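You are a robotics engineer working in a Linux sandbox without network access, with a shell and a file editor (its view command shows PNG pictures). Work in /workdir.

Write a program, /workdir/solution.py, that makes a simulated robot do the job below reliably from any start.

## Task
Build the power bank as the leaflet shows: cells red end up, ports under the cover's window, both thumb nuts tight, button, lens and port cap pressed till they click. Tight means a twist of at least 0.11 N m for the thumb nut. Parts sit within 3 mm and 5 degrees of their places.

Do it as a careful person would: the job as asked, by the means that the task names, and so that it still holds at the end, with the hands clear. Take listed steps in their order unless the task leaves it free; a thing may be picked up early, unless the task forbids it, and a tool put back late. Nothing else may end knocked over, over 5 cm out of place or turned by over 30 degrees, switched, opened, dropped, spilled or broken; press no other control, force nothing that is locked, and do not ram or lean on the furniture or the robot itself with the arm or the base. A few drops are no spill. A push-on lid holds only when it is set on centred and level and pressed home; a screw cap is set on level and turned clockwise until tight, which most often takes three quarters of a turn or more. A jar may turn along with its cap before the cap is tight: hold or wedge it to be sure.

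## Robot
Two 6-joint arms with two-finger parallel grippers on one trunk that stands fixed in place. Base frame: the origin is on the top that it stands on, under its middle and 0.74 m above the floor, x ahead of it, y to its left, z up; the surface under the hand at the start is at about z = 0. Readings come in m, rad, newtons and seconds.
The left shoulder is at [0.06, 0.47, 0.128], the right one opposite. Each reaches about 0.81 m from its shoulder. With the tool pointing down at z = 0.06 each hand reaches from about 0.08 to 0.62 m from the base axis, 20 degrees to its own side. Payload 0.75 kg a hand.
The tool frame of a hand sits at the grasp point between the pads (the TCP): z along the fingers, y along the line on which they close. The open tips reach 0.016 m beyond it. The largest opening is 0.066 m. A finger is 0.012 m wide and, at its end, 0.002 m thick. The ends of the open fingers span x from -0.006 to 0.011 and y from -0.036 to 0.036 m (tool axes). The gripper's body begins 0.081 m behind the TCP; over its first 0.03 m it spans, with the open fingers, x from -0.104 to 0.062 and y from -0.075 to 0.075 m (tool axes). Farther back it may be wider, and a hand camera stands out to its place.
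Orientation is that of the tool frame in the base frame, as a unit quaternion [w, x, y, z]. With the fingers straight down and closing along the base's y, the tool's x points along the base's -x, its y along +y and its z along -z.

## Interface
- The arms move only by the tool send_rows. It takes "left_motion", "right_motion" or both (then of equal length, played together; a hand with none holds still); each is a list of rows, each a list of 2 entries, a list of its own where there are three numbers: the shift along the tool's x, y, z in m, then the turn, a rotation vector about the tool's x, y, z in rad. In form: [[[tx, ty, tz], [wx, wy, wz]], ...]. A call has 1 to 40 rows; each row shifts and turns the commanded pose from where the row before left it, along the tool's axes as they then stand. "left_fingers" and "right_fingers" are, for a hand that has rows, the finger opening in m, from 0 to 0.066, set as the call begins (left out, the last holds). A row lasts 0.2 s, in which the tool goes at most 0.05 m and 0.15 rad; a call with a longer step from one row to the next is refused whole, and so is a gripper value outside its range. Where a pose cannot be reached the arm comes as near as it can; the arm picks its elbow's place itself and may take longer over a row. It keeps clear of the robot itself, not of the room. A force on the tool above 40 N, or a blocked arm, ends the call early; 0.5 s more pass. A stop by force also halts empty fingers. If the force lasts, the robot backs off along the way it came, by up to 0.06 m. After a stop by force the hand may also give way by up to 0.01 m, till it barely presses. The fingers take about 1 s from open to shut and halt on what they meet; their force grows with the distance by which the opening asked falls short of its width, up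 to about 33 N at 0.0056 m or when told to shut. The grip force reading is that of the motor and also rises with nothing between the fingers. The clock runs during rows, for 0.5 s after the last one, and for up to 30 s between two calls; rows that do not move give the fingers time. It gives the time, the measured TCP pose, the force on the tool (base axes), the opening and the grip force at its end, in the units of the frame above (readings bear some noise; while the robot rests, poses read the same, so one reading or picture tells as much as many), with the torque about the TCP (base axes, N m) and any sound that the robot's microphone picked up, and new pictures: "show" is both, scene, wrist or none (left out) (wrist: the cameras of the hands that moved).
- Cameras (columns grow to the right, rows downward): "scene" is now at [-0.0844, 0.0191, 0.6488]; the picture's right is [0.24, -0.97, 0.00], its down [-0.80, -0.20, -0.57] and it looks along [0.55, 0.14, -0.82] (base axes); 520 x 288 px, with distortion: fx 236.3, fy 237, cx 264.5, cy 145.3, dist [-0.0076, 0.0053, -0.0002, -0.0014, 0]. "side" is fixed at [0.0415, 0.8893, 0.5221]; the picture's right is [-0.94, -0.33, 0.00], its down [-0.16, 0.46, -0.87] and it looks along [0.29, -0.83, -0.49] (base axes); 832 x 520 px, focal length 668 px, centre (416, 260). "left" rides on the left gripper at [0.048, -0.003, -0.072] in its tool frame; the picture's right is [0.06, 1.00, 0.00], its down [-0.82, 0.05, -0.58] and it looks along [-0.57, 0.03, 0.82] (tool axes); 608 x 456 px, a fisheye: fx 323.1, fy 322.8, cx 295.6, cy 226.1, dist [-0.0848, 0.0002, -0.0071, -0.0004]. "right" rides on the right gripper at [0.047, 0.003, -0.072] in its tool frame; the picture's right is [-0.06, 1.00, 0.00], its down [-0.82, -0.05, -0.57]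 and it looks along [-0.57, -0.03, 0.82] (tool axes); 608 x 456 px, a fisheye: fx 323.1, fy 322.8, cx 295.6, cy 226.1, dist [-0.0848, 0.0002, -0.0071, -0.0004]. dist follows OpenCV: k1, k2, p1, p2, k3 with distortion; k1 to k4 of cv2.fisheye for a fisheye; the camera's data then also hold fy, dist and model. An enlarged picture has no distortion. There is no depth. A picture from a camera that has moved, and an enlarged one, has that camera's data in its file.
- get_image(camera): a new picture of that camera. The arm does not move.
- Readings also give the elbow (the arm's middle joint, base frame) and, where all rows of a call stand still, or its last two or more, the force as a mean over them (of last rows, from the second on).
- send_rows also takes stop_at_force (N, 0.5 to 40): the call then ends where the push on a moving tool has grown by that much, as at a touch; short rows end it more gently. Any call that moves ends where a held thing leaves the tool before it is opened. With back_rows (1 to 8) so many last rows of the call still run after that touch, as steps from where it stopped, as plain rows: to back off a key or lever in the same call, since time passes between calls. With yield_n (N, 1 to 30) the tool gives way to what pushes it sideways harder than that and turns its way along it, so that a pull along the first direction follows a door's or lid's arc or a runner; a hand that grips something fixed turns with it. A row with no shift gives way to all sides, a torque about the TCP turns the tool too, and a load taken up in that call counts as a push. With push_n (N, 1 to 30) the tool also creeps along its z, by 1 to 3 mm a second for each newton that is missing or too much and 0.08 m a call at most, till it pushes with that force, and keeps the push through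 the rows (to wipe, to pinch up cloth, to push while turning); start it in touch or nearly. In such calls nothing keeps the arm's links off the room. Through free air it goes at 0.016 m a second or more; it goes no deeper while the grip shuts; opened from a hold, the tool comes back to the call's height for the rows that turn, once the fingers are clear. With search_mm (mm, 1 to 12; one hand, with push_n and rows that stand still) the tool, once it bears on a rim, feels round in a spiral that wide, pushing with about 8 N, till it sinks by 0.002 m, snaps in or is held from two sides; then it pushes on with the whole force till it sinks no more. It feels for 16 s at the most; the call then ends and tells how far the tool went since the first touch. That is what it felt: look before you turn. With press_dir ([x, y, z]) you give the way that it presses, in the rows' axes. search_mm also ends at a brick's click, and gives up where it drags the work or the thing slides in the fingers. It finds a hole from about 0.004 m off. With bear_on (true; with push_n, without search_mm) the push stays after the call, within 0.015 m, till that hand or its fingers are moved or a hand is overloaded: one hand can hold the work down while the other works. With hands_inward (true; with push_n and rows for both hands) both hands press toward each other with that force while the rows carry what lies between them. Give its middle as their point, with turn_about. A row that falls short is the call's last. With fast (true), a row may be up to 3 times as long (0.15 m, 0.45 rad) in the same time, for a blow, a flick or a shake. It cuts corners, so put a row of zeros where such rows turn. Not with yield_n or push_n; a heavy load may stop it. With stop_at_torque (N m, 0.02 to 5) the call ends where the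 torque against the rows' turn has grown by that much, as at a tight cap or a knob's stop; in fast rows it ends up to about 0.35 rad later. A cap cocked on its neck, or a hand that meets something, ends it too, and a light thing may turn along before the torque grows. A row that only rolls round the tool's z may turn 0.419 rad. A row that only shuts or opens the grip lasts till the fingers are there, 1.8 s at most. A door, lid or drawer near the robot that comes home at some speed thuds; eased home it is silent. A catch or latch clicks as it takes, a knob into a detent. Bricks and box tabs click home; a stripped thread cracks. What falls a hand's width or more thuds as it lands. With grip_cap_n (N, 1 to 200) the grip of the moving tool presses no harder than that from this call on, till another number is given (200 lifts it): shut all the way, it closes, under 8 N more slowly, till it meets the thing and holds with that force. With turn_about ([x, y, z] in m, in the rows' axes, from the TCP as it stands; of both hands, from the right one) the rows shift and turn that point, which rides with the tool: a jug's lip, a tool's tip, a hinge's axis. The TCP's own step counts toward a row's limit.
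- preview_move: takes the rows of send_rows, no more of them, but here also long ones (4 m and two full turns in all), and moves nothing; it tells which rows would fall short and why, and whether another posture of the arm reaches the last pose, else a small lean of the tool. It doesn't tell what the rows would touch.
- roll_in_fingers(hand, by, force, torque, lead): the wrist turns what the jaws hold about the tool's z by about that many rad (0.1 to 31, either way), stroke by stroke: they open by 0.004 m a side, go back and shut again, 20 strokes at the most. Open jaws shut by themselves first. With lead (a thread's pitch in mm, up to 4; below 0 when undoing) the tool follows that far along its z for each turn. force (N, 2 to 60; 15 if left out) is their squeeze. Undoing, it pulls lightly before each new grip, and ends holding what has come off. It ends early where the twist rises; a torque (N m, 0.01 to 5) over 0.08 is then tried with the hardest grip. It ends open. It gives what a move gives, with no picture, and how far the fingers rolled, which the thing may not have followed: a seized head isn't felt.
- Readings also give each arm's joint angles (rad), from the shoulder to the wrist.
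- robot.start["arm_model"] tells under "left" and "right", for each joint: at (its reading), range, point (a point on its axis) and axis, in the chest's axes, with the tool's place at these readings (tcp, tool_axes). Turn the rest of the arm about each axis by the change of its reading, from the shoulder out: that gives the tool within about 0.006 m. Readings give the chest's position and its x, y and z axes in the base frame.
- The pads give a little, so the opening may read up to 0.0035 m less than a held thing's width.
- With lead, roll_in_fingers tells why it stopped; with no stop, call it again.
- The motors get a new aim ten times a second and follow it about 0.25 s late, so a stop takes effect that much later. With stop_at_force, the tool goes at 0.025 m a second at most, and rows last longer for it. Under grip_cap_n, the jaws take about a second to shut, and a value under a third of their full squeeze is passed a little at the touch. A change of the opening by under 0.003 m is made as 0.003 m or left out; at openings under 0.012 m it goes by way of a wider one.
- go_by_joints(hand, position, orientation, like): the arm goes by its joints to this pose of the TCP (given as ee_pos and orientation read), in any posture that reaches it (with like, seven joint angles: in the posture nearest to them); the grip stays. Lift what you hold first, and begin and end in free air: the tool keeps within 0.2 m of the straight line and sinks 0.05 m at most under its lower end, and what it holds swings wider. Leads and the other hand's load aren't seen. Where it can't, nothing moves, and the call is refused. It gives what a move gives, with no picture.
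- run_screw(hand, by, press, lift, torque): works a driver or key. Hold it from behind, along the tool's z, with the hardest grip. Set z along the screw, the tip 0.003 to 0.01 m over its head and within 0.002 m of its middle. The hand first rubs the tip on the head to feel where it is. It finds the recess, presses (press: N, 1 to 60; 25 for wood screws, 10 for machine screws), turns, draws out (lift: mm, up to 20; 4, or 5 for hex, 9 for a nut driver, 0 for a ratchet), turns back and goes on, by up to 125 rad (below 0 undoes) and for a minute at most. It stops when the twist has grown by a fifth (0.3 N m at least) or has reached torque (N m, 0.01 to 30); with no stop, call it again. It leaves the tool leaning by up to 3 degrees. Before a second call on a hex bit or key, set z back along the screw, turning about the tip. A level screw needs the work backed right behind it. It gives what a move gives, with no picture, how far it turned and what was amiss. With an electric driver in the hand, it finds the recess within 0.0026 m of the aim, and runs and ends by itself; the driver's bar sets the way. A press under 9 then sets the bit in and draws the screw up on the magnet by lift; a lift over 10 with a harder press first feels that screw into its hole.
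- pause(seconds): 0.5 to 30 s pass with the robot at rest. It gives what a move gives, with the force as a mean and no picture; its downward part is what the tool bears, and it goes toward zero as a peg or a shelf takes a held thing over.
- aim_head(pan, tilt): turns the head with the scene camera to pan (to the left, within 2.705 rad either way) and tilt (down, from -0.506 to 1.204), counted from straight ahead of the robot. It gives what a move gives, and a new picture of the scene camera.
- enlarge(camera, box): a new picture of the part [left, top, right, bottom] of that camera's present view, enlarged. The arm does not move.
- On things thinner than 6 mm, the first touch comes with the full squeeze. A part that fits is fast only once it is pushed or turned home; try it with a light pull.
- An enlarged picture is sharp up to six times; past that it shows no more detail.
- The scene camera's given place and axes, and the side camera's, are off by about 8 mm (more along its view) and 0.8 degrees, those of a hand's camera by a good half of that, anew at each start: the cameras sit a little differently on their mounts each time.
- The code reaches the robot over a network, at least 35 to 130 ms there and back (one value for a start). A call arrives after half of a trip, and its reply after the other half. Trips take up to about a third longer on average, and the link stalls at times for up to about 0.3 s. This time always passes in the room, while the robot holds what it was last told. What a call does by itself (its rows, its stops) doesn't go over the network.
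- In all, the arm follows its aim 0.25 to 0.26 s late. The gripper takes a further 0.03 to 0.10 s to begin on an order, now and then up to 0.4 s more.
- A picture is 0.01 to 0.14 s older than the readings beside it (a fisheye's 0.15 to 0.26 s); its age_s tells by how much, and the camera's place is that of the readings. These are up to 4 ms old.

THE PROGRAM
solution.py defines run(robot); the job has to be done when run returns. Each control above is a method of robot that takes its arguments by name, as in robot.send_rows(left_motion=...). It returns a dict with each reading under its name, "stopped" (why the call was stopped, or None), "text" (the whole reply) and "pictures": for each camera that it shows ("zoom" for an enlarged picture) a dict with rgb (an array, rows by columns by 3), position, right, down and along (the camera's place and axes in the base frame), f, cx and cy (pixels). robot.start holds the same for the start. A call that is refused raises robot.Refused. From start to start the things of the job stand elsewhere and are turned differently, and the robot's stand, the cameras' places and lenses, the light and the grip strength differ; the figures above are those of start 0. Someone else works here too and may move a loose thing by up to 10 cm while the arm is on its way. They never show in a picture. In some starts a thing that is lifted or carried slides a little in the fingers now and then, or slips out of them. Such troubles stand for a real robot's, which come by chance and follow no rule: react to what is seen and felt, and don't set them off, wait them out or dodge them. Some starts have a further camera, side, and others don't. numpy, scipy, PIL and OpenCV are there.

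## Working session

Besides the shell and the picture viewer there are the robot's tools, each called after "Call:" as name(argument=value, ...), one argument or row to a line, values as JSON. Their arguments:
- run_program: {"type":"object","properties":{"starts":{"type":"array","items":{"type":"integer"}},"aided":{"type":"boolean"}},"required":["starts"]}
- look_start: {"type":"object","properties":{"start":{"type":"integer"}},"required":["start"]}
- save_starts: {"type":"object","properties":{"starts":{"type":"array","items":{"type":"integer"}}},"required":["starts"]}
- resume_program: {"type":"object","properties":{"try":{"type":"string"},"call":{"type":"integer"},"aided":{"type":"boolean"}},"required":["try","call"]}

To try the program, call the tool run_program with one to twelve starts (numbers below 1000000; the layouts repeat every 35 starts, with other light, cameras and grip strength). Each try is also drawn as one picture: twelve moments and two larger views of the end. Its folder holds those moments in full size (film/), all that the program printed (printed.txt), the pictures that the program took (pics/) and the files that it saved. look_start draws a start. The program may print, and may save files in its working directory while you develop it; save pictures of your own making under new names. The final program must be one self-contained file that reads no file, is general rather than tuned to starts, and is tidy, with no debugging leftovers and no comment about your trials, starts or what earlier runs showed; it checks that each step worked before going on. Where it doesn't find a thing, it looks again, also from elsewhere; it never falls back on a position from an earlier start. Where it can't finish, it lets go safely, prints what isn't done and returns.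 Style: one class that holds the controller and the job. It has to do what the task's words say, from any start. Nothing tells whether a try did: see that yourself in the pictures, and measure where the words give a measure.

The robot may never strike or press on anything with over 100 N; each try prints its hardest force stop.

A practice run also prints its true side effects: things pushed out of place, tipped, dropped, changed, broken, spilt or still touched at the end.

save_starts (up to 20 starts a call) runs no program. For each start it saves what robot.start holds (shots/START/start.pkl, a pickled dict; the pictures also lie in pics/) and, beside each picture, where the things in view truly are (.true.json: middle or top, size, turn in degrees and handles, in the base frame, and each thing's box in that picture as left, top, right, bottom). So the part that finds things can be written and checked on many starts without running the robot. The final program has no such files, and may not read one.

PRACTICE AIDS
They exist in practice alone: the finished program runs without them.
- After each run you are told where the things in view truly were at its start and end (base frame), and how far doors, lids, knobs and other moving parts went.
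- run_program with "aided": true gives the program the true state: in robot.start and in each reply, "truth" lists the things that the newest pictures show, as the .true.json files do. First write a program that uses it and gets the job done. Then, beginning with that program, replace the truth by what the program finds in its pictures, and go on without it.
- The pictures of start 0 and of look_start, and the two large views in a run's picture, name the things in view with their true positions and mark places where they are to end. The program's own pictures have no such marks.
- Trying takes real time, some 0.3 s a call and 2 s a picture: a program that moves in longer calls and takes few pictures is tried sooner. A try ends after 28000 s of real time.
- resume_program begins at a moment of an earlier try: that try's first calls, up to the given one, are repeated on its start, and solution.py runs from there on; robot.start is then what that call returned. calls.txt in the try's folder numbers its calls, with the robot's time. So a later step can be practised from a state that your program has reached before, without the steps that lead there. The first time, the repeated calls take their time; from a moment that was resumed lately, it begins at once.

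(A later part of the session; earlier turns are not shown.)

Call:
run_program(
  starts=[182,183,184,185,186,187,188,189,190,191,192,193],
)

```text
start 182: the program ran to its end; ended at 1986 s after 1068 calls; force stops 0; side effects: none; picture: runs/086_start182/film.png
truly, at the start (base frame, m): cell cage middle [0.442, 0.265, 0.028], turned -77.0 degrees; cell middle [0.278, 0.477, 0.041], turned -171.0 degrees; cell middle [0.248, 0.39, 0.041], turned -90.0 degrees; cell middle [0.248, 0.34, 0.041], turned -90.0 degrees; cell middle [0.248, 0.29, 0.041], turned -90.0 degrees; cell middle [0.3, 0.44, 0.041], turned -90.0 degrees; cell middle [0.3, 0.39, 0.041], turned -90.0 degrees; cell middle [0.3, 0.34, 0.041], turned -90.0 degrees; cell middle [0.321, 0.285, 0.041], turned -159.0 degrees; contact plate middle [0.251, 0.01, 0.022], turned -90.0 degrees; spacer middle [0.24, -0.15, 0.006], turned 0.0 degrees; spacer middle [0.312, -0.12, 0.014], turned -170.0 degrees; charger board middle [0.331, 0.01, 0.026], turned -90.0 degrees; orange case middle [0.413, 0.405, 0.054], turned -90.0 degrees; top cover middle [0.418, 0.01, 0.026], turned -90.0 degrees; thumb nut middle [0.254, -0.074, 0.015], turned 11.0 degrees
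truly, at the end (base frame, m): cell cage middle [0.308, 0.169, 0.036], turned -90.0 degrees; cell middle [0.297, 0.18, 0.048], turned 140.0 degrees; cell middle [0.318, 0.137, 0.048], turned 166.0 degrees; cell middle [0.297, 0.159, 0.048], turned -101.0 degrees; cell middle [0.318, 0.159, 0.048], turned -137.0 degrees; cell middle [0.298, 0.2, 0.048], turned -41.0 degrees; cell middle [0.319, 0.18, 0.048], turned -160.0 degrees; cell middle [0.297, 0.138, 0.048], turned -88.0 degrees; cell middle [0.318, 0.201, 0.048], turned 176.0 degrees; contact plate middle [0.308, 0.169, 0.083], turned 89.0 degrees; spacer middle [0.307, 0.117, 0.091], turned 58.0 degrees; spacer middle [0.308, 0.221, 0.091], turned -24.0 degrees; charger board middle [0.307, 0.169, 0.103], turned -91.0 degrees; orange case middle [0.308, 0.169, 0.062], turned -91.0 degrees; top cover middle [0.307, 0.169, 0.113], turned -91.0 degrees; thumb nut middle [0.308, 0.221, 0.119], turned 27.0 degrees
spacer: it is not to be seen
The power bank is built.

start 183: the program ran to its end; ended at 1723 s after 974 calls; force stops 0; side effects: none; picture: runs/086_start183/film.png
truly, at the start (base frame, m): cell cage middle [0.448, 0.253, 0.028], turned -65.0 degrees; cell middle [0.26, 0.516, 0.041], turned 142.0 degrees; cell middle [0.248, 0.44, 0.041], turned -90.0 degrees; cell middle [0.248, 0.39, 0.041], turned -90.0 degrees; cell middle [0.248, 0.34, 0.041], turned -90.0 degrees; cell middle [0.3, 0.49, 0.041], turned -90.0 degrees; cell middle [0.332, 0.442, 0.041], turned 93.0 degrees; cell middle [0.3, 0.39, 0.041], turned -90.0 degrees; cell middle [0.3, 0.34, 0.041], turned -90.0 degrees; contact plate middle [0.251, 0.06, 0.022], turned -90.0 degrees; spacer middle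 [0.275, -0.097, 0.006], turned 125.0 degrees; spacer middle [0.238, -0.105, 0.006], turned -176.0 degrees; charger board middle [0.331, 0.06, 0.026], turned -90.0 degrees; orange case middle [0.413, 0.455, 0.054], turned -90.0 degrees; top cover middle [0.418, 0.06, 0.026], turned -90.0 degrees; thumb nut middle [0.336, -0.075, 0.015], turned -62.0 degrees
truly, at the end (base frame, m): cell cage middle [0.309, 0.219, 0.036], turned 89.0 degrees; cell middle [0.298, 0.188, 0.048], turned 84.0 degrees; cell middle [0.32, 0.209, 0.048], turned -169.0 degrees; cell middle [0.319, 0.187, 0.048], turned 171.0 degrees; cell middle [0.32, 0.251, 0.048], turned -117.0 degrees; cell middle [0.298, 0.209, 0.048], turned -134.0 degrees; cell middle [0.32, 0.23, 0.048], turned 11.0 degrees; cell middle [0.298, 0.23, 0.048], turned -106.0 degrees; cell middle [0.299, 0.251, 0.048], turned 0.0 degrees; contact plate middle [0.309, 0.219, 0.083], turned -90.0 degrees; spacer middle [0.308, 0.167, 0.091], turned 79.0 degrees; spacer middle [0.309, 0.271, 0.091], turned -3.0 degrees; charger board middle [0.309, 0.219, 0.103], turned -91.0 degrees; orange case middle [0.309, 0.219, 0.062], turned -91.0 degrees; top cover middle [0.309, 0.219, 0.113], turned -90.0 degrees; thumb nut middle [0.309, 0.271, 0.119], turned -76.0 degrees
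The power bank is built.

start 184: the program ran to its end; ended at 2188 s after 1187 calls; force stops 0; side effects: none; picture: runs/086_start184/film.png
truly, at the start (base frame, m): cell cage middle [0.418, 0.22, 0.028], turned -90.0 degrees; cell middle [0.248, 0.39, 0.041], turned -90.0 degrees; cell middle [0.248, 0.34, 0.041], turned -90.0 degrees; cell middle [0.248, 0.29, 0.041], turned -90.0 degrees; cell middle [0.248, 0.24, 0.041], turned -90.0 degrees; cell middle [0.3, 0.39, 0.041], turned -90.0 degrees; cell middle [0.331, 0.341, 0.041], turned 103.0 degrees; cell middle [0.3, 0.29, 0.041], turned -90.0 degrees; cell middle [0.3, 0.24, 0.041], turned -90.0 degrees; contact plate middle [0.251, -0.04, 0.022], turned -90.0 degrees; spacer middle [0.316, -0.197, 0.006], turned 180.0 degrees; spacer middle [0.277, -0.197, 0.006], turned 174.0 degrees; charger board middle [0.331, -0.04, 0.026], turned -90.0 degrees; orange case middle [0.421, 0.346, 0.054], turned -1.0 degrees; top cover middle [0.418, -0.04, 0.026], turned -90.0 degrees; thumb nut middle [0.214, -0.136, 0.015], turned 7.0 degrees
truly, at the end (base frame, m): cell cage middle [0.309, 0.119, 0.036], turned -90.0 degrees; cell middle [0.298, 0.087, 0.048], turned -104.0 degrees; cell middle [0.297, 0.108, 0.048], turned -101.0 degrees; cell middle [0.298, 0.129, 0.048], turned 11.0 degrees; cell middle [0.319, 0.151, 0.048], turned -96.0 degrees; cell middle [0.32, 0.129, 0.048], turned -155.0 degrees; cell middle [0.298, 0.15, 0.048], turned 155.0 degrees; cell middle [0.32, 0.108, 0.048], turned -147.0 degrees; cell middle [0.319, 0.087, 0.048], turned -163.0 degrees; contact plate middle [0.308, 0.119, 0.083], turned -90.0 degrees; spacer middle [0.309, 0.171, 0.091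], turned 12.0 degrees; spacer middle [0.309, 0.067, 0.091], turned 109.0 degrees; charger board middle [0.309, 0.119, 0.103], turned -90.0 degrees; orange case middle [0.309, 0.119, 0.062], turned -90.0 degrees; top cover middle [0.309, 0.119, 0.113], turned -90.0 degrees; thumb nut middle [0.309, 0.171, 0.119], turned -51.0 degrees
cage: it is no longer where it was seen
spacer: the hand does not get to a free place
The power bank is built.

start 185: the program ran to its end; ended at 1978 s after 1102 calls; force stops 1, the hardest at 40 N; side effects: none; picture: runs/086_start185/film.png
truly, at the start (base frame, m): cell cage middle [0.425, 0.313, 0.028], turned 38.0 degrees; cell middle [0.21, 0.522, 0.041], turned 124.0 degrees; cell middle [0.248, 0.44, 0.041], turned -90.0 degrees; cell middle [0.248, 0.39, 0.041], turned -90.0 degrees; cell middle [0.248, 0.34, 0.041], turned -90.0 degrees; cell middle [0.275, 0.488, 0.041], turned 136.0 degrees; cell middle [0.3, 0.44, 0.041], turned -90.0 degrees; cell middle [0.3, 0.39, 0.041], turned -90.0 degrees; cell middle [0.3, 0.34, 0.041], turned -90.0 degrees; contact plate middle [0.251, 0.06, 0.022], turned -90.0 degrees; spacer middle [0.33, -0.1, 0.006], turned -122.0 degrees; spacer middle [0.305, -0.053, 0.014], turned -59.0 degrees; charger board middle [0.331, 0.06, 0.026], turned -90.0 degrees; orange case middle [0.413, 0.455, 0.054], turned -90.0 degrees; top cover middle [0.418, 0.06, 0.026], turned -90.0 degrees; thumb nut middle [0.224, -0.103, 0.009], turned -2.0 degrees
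truly, at the end (base frame, m): cell cage middle [0.308, 0.22, 0.036], turned 90.0 degrees; cell middle [0.319, 0.209, 0.048], turned 10.0 degrees; cell middle [0.319, 0.188, 0.048], turned 161.0 degrees; cell middle [0.298, 0.209, 0.048], turned -122.0 degrees; cell middle [0.298, 0.251, 0.048], turned 8.0 degrees; cell middle [0.319, 0.23, 0.048], turned 32.0 degrees; cell middle [0.298, 0.23, 0.048], turned -109.0 degrees; cell middle [0.319, 0.251, 0.048], turned -141.0 degrees; cell middle [0.297, 0.188, 0.048], turned -87.0 degrees; contact plate middle [0.308, 0.219, 0.083], turned 89.0 degrees; spacer middle [0.308, 0.167, 0.091], turned -162.0 degrees; spacer middle [0.309, 0.271, 0.091], turned 43.0 degrees; charger board middle [0.308, 0.219, 0.103], turned -91.0 degrees; orange case middle [0.308, 0.22, 0.062], turned -91.0 degrees; top cover middle [0.308, 0.22, 0.113], turned -91.0 degrees; thumb nut middle [0.308, 0.168, 0.119], turned -93.0 degrees
thumb nut: it slipped out of the fingers
The power bank is built.

start 186: the program ran to its end; ended at 1751 s after 995 calls; force stops 0; side effects: none; picture: runs/086_start186/film.png
truly, at the start (base frame, m): cell cage middle [0.456, 0.28, 0.028], turned -91.0 degrees; cell middle [0.222, 0.46, 0.041], turned 5.0 degrees; cell middle [0.248, 0.39, 0.041], turned -90.0 degrees; cell middle [0.248, 0.34, 0.041], turned -90.0 degrees; cell middle [0.248, 0.29, 0.041], turned -90.0 degrees; cell middle [0.3, 0.44, 0.041], turned -90.0 degrees; cell middle [0.3, 0.39, 0.041], turned -90.0 degrees; cell middle [0.3, 0.34, 0.041], turned -90.0 degrees; cell middle [0.327, 0.288, 0.041], turned -17.0 degrees; contact plate middle [0.251, 0.01, 0.022], turned -90.0 degrees; spacer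 middle [0.217, -0.077, 0.014], turned 161.0 degrees; spacer middle [0.324, -0.122, 0.014], turned 55.0 degrees; charger board middle [0.331, 0.01, 0.026], turned -90.0 degrees; orange case middle [0.413, 0.405, 0.054], turned -90.0 degrees; top cover middle [0.418, 0.01, 0.026], turned -90.0 degrees; thumb nut middle [0.291, -0.122, 0.015], turned 169.0 degrees
truly, at the end (base frame, m): cell cage middle [0.309, 0.169, 0.036], turned -90.0 degrees; cell middle [0.298, 0.201, 0.048], turned -84.0 degrees; cell middle [0.298, 0.158, 0.048], turned -100.0 degrees; cell middle [0.298, 0.179, 0.048], turned -84.0 degrees; cell middle [0.319, 0.137, 0.048], turned -170.0 degrees; cell middle [0.319, 0.158, 0.048], turned -167.0 degrees; cell middle [0.319, 0.201, 0.048], turned -126.0 degrees; cell middle [0.298, 0.137, 0.048], turned -87.0 degrees; cell middle [0.319, 0.18, 0.048], turned -79.0 degrees; contact plate middle [0.309, 0.169, 0.083], turned -90.0 degrees; spacer middle [0.309, 0.117, 0.091], turned -125.0 degrees; spacer middle [0.309, 0.221, 0.091], turned -175.0 degrees; charger board middle [0.309, 0.168, 0.103], turned -90.0 degrees; orange case middle [0.309, 0.169, 0.062], turned -90.0 degrees; top cover middle [0.308, 0.169, 0.113], turned -90.0 degrees; thumb nut middle [0.309, 0.221, 0.119], turned 112.0 degrees
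The power bank is built.

start 187: the program ran to its end; ended at 2122 s after 1140 calls; force stops 0; side effects: none; picture: runs/086_start187/film.png
truly, at the start (base frame, m): cell cage middle [0.418, 0.22, 0.028], turned -90.0 degrees; cell middle [0.222, 0.4, 0.041], turned -124.0 degrees; cell middle [0.248, 0.34, 0.041], turned -90.0 degrees; cell middle [0.248, 0.29, 0.041], turned -90.0 degrees; cell middle [0.248, 0.24, 0.041], turned -90.0 degrees; cell middle [0.3, 0.39, 0.041], turned -90.0 degrees; cell middle [0.3, 0.34, 0.041], turned -90.0 degrees; cell middle [0.3, 0.29, 0.041], turned -90.0 degrees; cell middle [0.3, 0.24, 0.041], turned -90.0 degrees; contact plate middle [0.251, -0.04, 0.022], turned -90.0 degrees; spacer middle [0.208, -0.201, 0.006], turned 111.0 degrees; spacer middle [0.201, -0.134, 0.006], turned 88.0 degrees; charger board middle [0.331, -0.04, 0.026], turned -90.0 degrees; orange case middle [0.413, 0.355, 0.054], turned -90.0 degrees; top cover middle [0.418, -0.04, 0.026], turned -90.0 degrees; thumb nut middle [0.334, -0.202, 0.009], turned 179.0 degrees
truly, at the end (base frame, m): cell cage middle [0.307, 0.12, 0.036], turned -90.0 degrees; cell middle [0.318, 0.152, 0.049], turned -163.0 degrees; cell middle [0.297, 0.088, 0.049], turned -89.0 degrees; cell middle [0.297, 0.109, 0.049], turned -79.0 degrees; cell middle [0.318, 0.11, 0.049], turned -128.0 degrees; cell middle [0.318, 0.131, 0.049], turned -171.0 degrees; cell middle [0.318, 0.088, 0.049], turned -177.0 degrees; cell middle [0.297, 0.131, 0.049], turned -85.0 degrees; cell middle [0.297, 0.152, 0.049], turned 18.0 degrees; contact plate middle [0.308, 0.121, 0.083], turned -91.0 degrees; spacer middle [0.308, 0.172, 0.091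], turned 157.0 degrees; spacer middle [0.307, 0.068, 0.091], turned 29.0 degrees; charger board middle [0.307, 0.121, 0.103], turned -91.0 degrees; orange case middle [0.308, 0.12, 0.062], turned -91.0 degrees; top cover middle [0.308, 0.12, 0.113], turned -91.0 degrees; thumb nut middle [0.307, 0.068, 0.119], turned 43.0 degrees
cell: it slipped out of the fingers
The power bank is built.

start 188: the program ran to its end; ended at 2081 s after 1104 calls; force stops 0; side effects: none; picture: runs/086_start188/film.png
truly, at the start (base frame, m): cell cage middle [0.454, 0.426, 0.028], turned -121.0 degrees; cell middle [0.252, 0.573, 0.009], turned 0.0 degrees; cell middle [0.248, 0.44, 0.041], turned -90.0 degrees; cell middle [0.248, 0.39, 0.041], turned -90.0 degrees; cell middle [0.248, 0.34, 0.041], turned -90.0 degrees; cell middle [0.3, 0.49, 0.041], turned -90.0 degrees; cell middle [0.3, 0.44, 0.041], turned -90.0 degrees; cell middle [0.282, 0.377, 0.041], turned 167.0 degrees; cell middle [0.293, 0.305, 0.041], turned 20.0 degrees; contact plate middle [0.251, 0.06, 0.022], turned -90.0 degrees; spacer middle [0.281, -0.017, 0.014], turned -27.0 degrees; spacer middle [0.201, -0.009, 0.006], turned 90.0 degrees; charger board middle [0.331, 0.06, 0.026], turned -90.0 degrees; orange case middle [0.362, 0.444, 0.054], turned 90.0 degrees; top cover middle [0.418, 0.06, 0.026], turned -90.0 degrees; thumb nut middle [0.316, -0.082, 0.015], turned 61.0 degrees
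truly, at the end (base frame, m): cell cage middle [0.308, 0.22, 0.036], turned 89.0 degrees; cell middle [0.298, 0.252, 0.048], turned 72.0 degrees; cell middle [0.319, 0.231, 0.048], turned -170.0 degrees; cell middle [0.318, 0.188, 0.048], turned 168.0 degrees; cell middle [0.318, 0.21, 0.048], turned -147.0 degrees; cell middle [0.319, 0.252, 0.048], turned -162.0 degrees; cell middle [0.297, 0.189, 0.048], turned -109.0 degrees; cell middle [0.297, 0.21, 0.048], turned 144.0 degrees; cell middle [0.297, 0.231, 0.048], turned 26.0 degrees; contact plate middle [0.308, 0.221, 0.083], turned -91.0 degrees; spacer middle [0.308, 0.272, 0.091], turned -63.0 degrees; spacer middle [0.307, 0.169, 0.091], turned -59.0 degrees; charger board middle [0.308, 0.22, 0.103], turned -91.0 degrees; orange case middle [0.308, 0.221, 0.062], turned 89.0 degrees; top cover middle [0.308, 0.22, 0.113], turned -91.0 degrees; thumb nut middle [0.308, 0.272, 0.119], turned 11.0 degrees
The power bank is built.

start 189: the program ran to its end; ended at 1899 s after 1045 calls; force stops 0; side effects: none; picture: runs/086_start189/film.png
truly, at the start (base frame, m): cell cage middle [0.437, 0.278, 0.028], turned -37.0 degrees; cell middle [0.248, 0.44, 0.041], turned -90.0 degrees; cell middle [0.248, 0.39, 0.041], turned -90.0 degrees; cell middle [0.248, 0.34, 0.041], turned -90.0 degrees; cell middle [0.248, 0.29, 0.041], turned -90.0 degrees; cell middle [0.279, 0.429, 0.041], turned 105.0 degrees; cell middle [0.3, 0.39, 0.041], turned -90.0 degrees; cell middle [0.3, 0.34, 0.041], turned -90.0 degrees; cell middle [0.339, 0.292, 0.041], turned 95.0 degrees; contact plate middle [0.251, 0.01, 0.022], turned -90.0 degrees; spacer middle [0.254, -0.117, 0.014],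 turned 166.0 degrees; spacer middle [0.293, -0.165, 0.006], turned 103.0 degrees; charger board middle [0.331, 0.01, 0.026], turned -90.0 degrees; orange case middle [0.413, 0.405, 0.054], turned -90.0 degrees; top cover middle [0.418, 0.01, 0.026], turned -90.0 degrees; thumb nut middle [0.213, -0.086, 0.015], turned -157.0 degrees
truly, at the end (base frame, m): cell cage middle [0.309, 0.169, 0.036], turned -90.0 degrees; cell middle [0.298, 0.138, 0.048], turned -119.0 degrees; cell middle [0.32, 0.159, 0.048], turned -151.0 degrees; cell middle [0.32, 0.18, 0.048], turned -144.0 degrees; cell middle [0.319, 0.137, 0.048], turned -171.0 degrees; cell middle [0.299, 0.159, 0.048], turned 78.0 degrees; cell middle [0.299, 0.18, 0.048], turned -94.0 degrees; cell middle [0.298, 0.201, 0.048], turned 4.0 degrees; cell middle [0.32, 0.201, 0.048], turned 71.0 degrees; contact plate middle [0.308, 0.169, 0.083], turned 90.0 degrees; spacer middle [0.309, 0.221, 0.091], turned -31.0 degrees; spacer middle [0.308, 0.117, 0.091], turned 67.0 degrees; charger board middle [0.309, 0.169, 0.103], turned -90.0 degrees; orange case middle [0.308, 0.169, 0.062], turned -90.0 degrees; top cover middle [0.308, 0.17, 0.113], turned -90.0 degrees; thumb nut middle [0.309, 0.221, 0.119], turned 129.0 degrees
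spacer: it is no longer where it was seen
The power bank is built.

start 190: the program ran to its end; ended at 1690 s after 988 calls; force stops 0; side effects: none; picture: runs/086_start190/film.png
truly, at the start (base frame, m): cell cage middle [0.418, 0.27, 0.028], turned -90.0 degrees; cell middle [0.234, 0.466, 0.041], turned 139.0 degrees; cell middle [0.248, 0.39, 0.041], turned -90.0 degrees; cell middle [0.248, 0.34, 0.041], turned -90.0 degrees; cell middle [0.248, 0.29, 0.041], turned -90.0 degrees; cell middle [0.279, 0.45, 0.041], turned -11.0 degrees; cell middle [0.3, 0.39, 0.041], turned -90.0 degrees; cell middle [0.3, 0.34, 0.041], turned -90.0 degrees; cell middle [0.303, 0.264, 0.041], turned -20.0 degrees; contact plate middle [0.251, 0.01, 0.022], turned -90.0 degrees; spacer middle [0.322, -0.125, 0.014], turned 106.0 degrees; spacer middle [0.239, -0.137, 0.014], turned 13.0 degrees; charger board middle [0.331, 0.01, 0.026], turned -90.0 degrees; orange case middle [0.413, 0.405, 0.054], turned -90.0 degrees; top cover middle [0.418, 0.01, 0.026], turned -90.0 degrees; thumb nut middle [0.274, -0.103, 0.015], turned 134.0 degrees
truly, at the end (base frame, m): cell cage middle [0.308, 0.169, 0.036], turned -90.0 degrees; cell middle [0.319, 0.18, 0.048], turned 56.0 degrees; cell middle [0.319, 0.158, 0.048], turned -165.0 degrees; cell middle [0.298, 0.18, 0.048], turned -82.0 degrees; cell middle [0.319, 0.137, 0.048], turned -166.0 degrees; cell middle [0.319, 0.201, 0.048], turned -57.0 degrees; cell middle [0.298, 0.137, 0.048], turned -108.0 degrees; cell middle [0.297, 0.158, 0.048], turned -98.0 degrees; cell middle [0.298, 0.201, 0.048], turned 71.0 degrees; contact plate middle [0.308, 0.17, 0.083], turned 90.0 degrees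; spacer middle [0.308, 0.221, 0.091], turned -94.0 degrees; spacer middle [0.308, 0.117, 0.091], turned 14.0 degrees; charger board middle [0.308, 0.17, 0.103], turned -90.0 degrees; orange case middle [0.308, 0.169, 0.062], turned -90.0 degrees; top cover middle [0.308, 0.169, 0.113], turned -90.0 degrees; thumb nut middle [0.308, 0.221, 0.119], turned 123.0 degrees
The power bank is built.

start 191: the program ran to its end; ended at 1992 s after 1087 calls; force stops 0; side effects: none; picture: runs/086_start191/film.png
truly, at the start (base frame, m): cell cage middle [0.418, 0.22, 0.028], turned -90.0 degrees; cell middle [0.248, 0.39, 0.041], turned -90.0 degrees; cell middle [0.248, 0.34, 0.041], turned -90.0 degrees; cell middle [0.248, 0.29, 0.041], turned -90.0 degrees; cell middle [0.248, 0.24, 0.041], turned -90.0 degrees; cell middle [0.3, 0.39, 0.041], turned -90.0 degrees; cell middle [0.331, 0.342, 0.041], turned 171.0 degrees; cell middle [0.3, 0.29, 0.041], turned -90.0 degrees; cell middle [0.331, 0.206, 0.041], turned -63.0 degrees; contact plate middle [0.251, -0.04, 0.022], turned -90.0 degrees; spacer middle [0.262, -0.163, 0.014], turned 37.0 degrees; spacer middle [0.2, -0.086, 0.006], turned 147.0 degrees; charger board middle [0.331, -0.04, 0.026], turned -90.0 degrees; orange case middle [0.413, 0.355, 0.054], turned -90.0 degrees; top cover middle [0.418, -0.04, 0.026], turned -90.0 degrees; thumb nut middle [0.318, -0.183, 0.015], turned -35.0 degrees
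truly, at the end (base frame, m): cell cage middle [0.308, 0.119, 0.036], turned 90.0 degrees; cell middle [0.319, 0.087, 0.048], turned 172.0 degrees; cell middle [0.319, 0.15, 0.048], turned -118.0 degrees; cell middle [0.298, 0.108, 0.048], turned -102.0 degrees; cell middle [0.298, 0.129, 0.048], turned 27.0 degrees; cell middle [0.319, 0.129, 0.048], turned -157.0 degrees; cell middle [0.319, 0.108, 0.048], turned 101.0 degrees; cell middle [0.298, 0.087, 0.048], turned -86.0 degrees; cell middle [0.298, 0.151, 0.048], turned 65.0 degrees; contact plate middle [0.308, 0.118, 0.083], turned -90.0 degrees; spacer middle [0.309, 0.171, 0.091], turned 115.0 degrees; spacer middle [0.308, 0.066, 0.091], turned -175.0 degrees; charger board middle [0.308, 0.118, 0.103], turned -90.0 degrees; orange case middle [0.308, 0.119, 0.062], turned -90.0 degrees; top cover middle [0.308, 0.118, 0.113], turned -90.0 degrees; thumb nut middle [0.308, 0.067, 0.119], turned -82.0 degrees
cage: it is no longer where it was seen
The power bank is built.

start 192: the program ran to its end; ended at 1999 s after 1126 calls; force stops 0; side effects: none; picture: runs/086_start192/film.png
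truly, at the start (base frame, m): cell cage middle [0.407, 0.242, 0.028], turned -49.0 degrees; cell middle [0.185, 0.521, 0.009], turned 33.0 degrees; cell middle [0.264, 0.407, 0.041], turned -146.0 degrees; cell middle [0.248, 0.34, 0.041], turned -90.0 degrees; cell middle [0.248, 0.29, 0.041], turned -90.0 degrees; cell middle [0.334, 0.453, 0.041], turned -154.0 degrees; cell middle [0.3, 0.39, 0.041], turned -90.0 degrees; cell middle [0.3, 0.34, 0.041], turned -90.0 degrees; cell middle [0.3, 0.29, 0.041], turned -90.0 degrees; contact plate middle [0.251, 0.01, 0.022], turned -90.0 degrees; spacer middle [0.246, -0.119, 0.014], turned -11.0 degrees; spacer middle [0.199, -0.132, 0.006], turned -61.0 degrees; charger board middle [0.331, 0.01, 0.026], turned -90.0 degrees; orange case middle [0.447, 0.405, 0.054], turned -114.0 degrees; top cover middle [0.418, 0.01, 0.026], turned -90.0 degrees; thumb nut middle [0.292, -0.127, 0.015], turned -70.0 degrees
truly, at the end (base frame, m): cell cage middle [0.308, 0.17, 0.036], turned -91.0 degrees; cell middle [0.298, 0.202, 0.048], turned 138.0 degrees; cell middle [0.297, 0.139, 0.048], turned -153.0 degrees; cell middle [0.319, 0.202, 0.048], turned -119.0 degrees; cell middle [0.298, 0.181, 0.048], turned 6.0 degrees; cell middle [0.297, 0.16, 0.048], turned 161.0 degrees; cell middle [0.319, 0.138, 0.048], turned 168.0 degrees; cell middle [0.319, 0.159, 0.048], turned -153.0 degrees; cell middle [0.319, 0.18, 0.048], turned -148.0 degrees; contact plate middle [0.308, 0.171, 0.083], turned 89.0 degrees; spacer middle [0.308, 0.223, 0.091], turned 169.0 degrees; spacer middle [0.307, 0.119, 0.091], turned -30.0 degrees; charger board middle [0.307, 0.171, 0.103], turned -91.0 degrees; orange case middle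 [0.308, 0.171, 0.062], turned 89.0 degrees; top cover middle [0.307, 0.17, 0.113], turned -91.0 degrees; thumb nut middle [0.308, 0.223, 0.119], turned -133.0 degrees
cage: it is no longer where it was seen
The power bank is built.

start 193: the program ran to its end; ended at 1866 s after 1016 calls; force stops 0; side effects: none; picture: runs/086_start193/film.png
truly, at the start (base frame, m): cell cage middle [0.345, 0.335, 0.028], turned 90.0 degrees; cell middle [0.224, 0.405, 0.041], turned -30.0 degrees; cell middle [0.248, 0.34, 0.041], turned -90.0 degrees; cell middle [0.248, 0.29, 0.041], turned -90.0 degrees; cell middle [0.248, 0.24, 0.041], turned -90.0 degrees; cell middle [0.3, 0.39, 0.041], turned -90.0 degrees; cell middle [0.3, 0.34, 0.041], turned -90.0 degrees; cell middle [0.3, 0.29, 0.041], turned -90.0 degrees; cell middle [0.334, 0.234, 0.041], turned -126.0 degrees; contact plate middle [0.251, -0.04, 0.022], turned -90.0 degrees; spacer middle [0.257, -0.129, 0.014], turned 48.0 degrees; spacer middle [0.33, -0.179, 0.014], turned -65.0 degrees; charger board middle [0.331, -0.04, 0.026], turned -90.0 degrees; orange case middle [0.413, 0.355, 0.054], turned -90.0 degrees; top cover middle [0.418, -0.04, 0.026], turned -90.0 degrees; thumb nut middle [0.197, -0.082, 0.009], turned 90.0 degrees
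truly, at the end (base frame, m): cell cage middle [0.309, 0.119, 0.036], turned -90.0 degrees; cell middle [0.319, 0.087, 0.048], turned -131.0 degrees; cell middle [0.298, 0.109, 0.048], turned -94.0 degrees; cell middle [0.298, 0.13, 0.048], turned -82.0 degrees; cell middle [0.319, 0.109, 0.048], turned -124.0 degrees; cell middle [0.319, 0.13, 0.048], turned -153.0 degrees; cell middle [0.319, 0.151, 0.048], turned -125.0 degrees; cell middle [0.298, 0.151, 0.048], turned 4.0 degrees; cell middle [0.298, 0.087, 0.048], turned -124.0 degrees; contact plate middle [0.309, 0.119, 0.083], turned -90.0 degrees; spacer middle [0.309, 0.171, 0.091], turned -99.0 degrees; spacer middle [0.308, 0.067, 0.091], turned -158.0 degrees; charger board middle [0.309, 0.119, 0.103], turned -90.0 degrees; orange case middle [0.309, 0.119, 0.062], turned -90.0 degrees; top cover middle [0.309, 0.119, 0.113], turned -90.0 degrees; thumb nut middle [0.309, 0.067, 0.119], turned -85.0 degrees
The power bank is built.
```

```bash
cd /workdir; cmp solution.py dev/final_086.py && echo "solution.py = version just run"; timeout 150 python3 dev/ends.py 086
```

```text
solution.py = version just run
086_start182 8; 086_start183 8; 086_start184 8; 086_start185 8; 086_start186 8; 086_start187 8; 086_start188 13; 086_start189 8; 086_start190 12; 086_start191 8; 086_start192 8; 086_start193 8; 
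```

View /workdir/tmp/a.jpg

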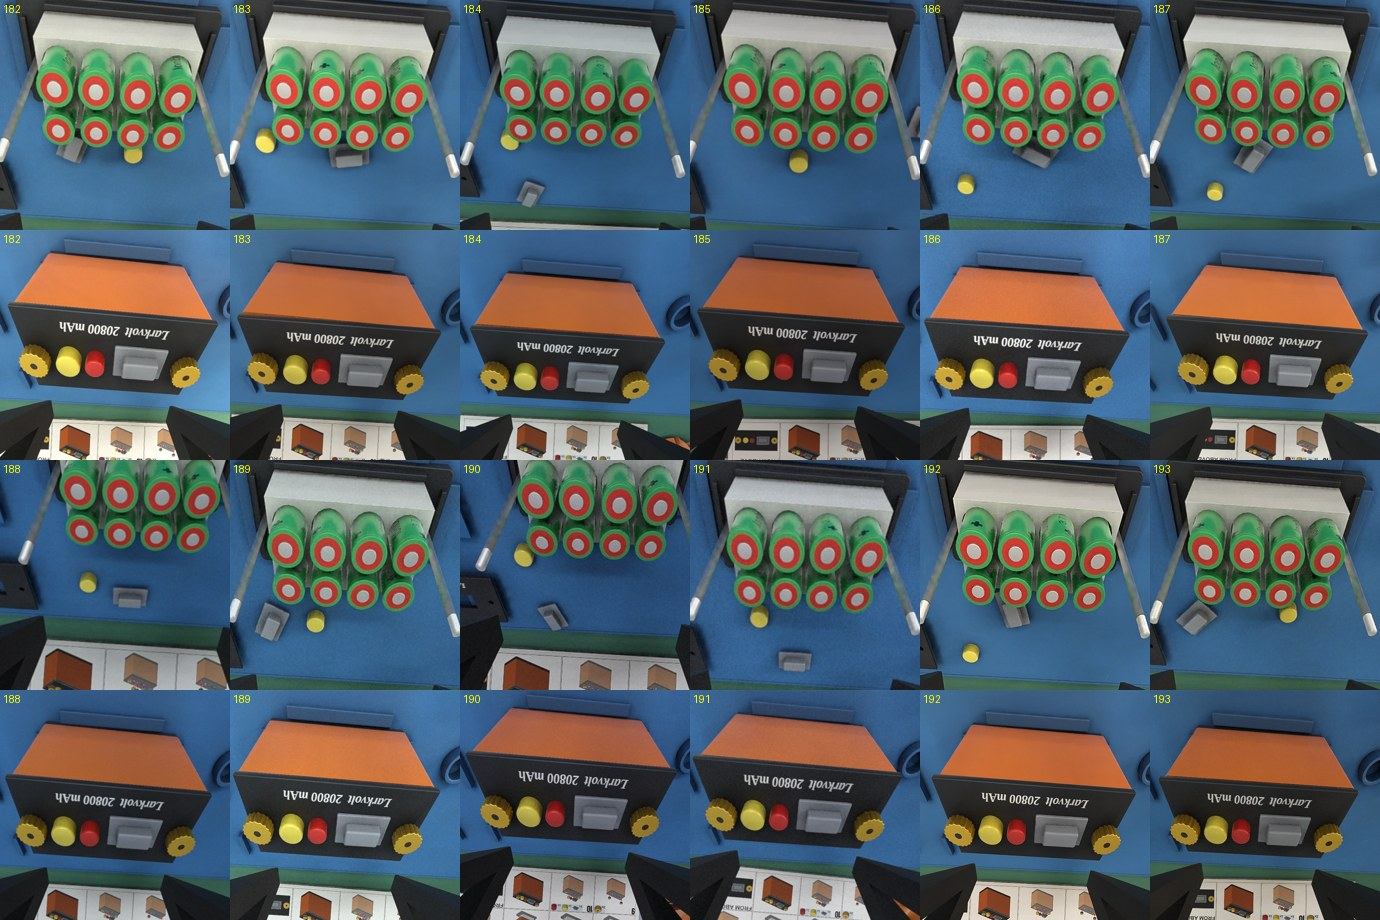

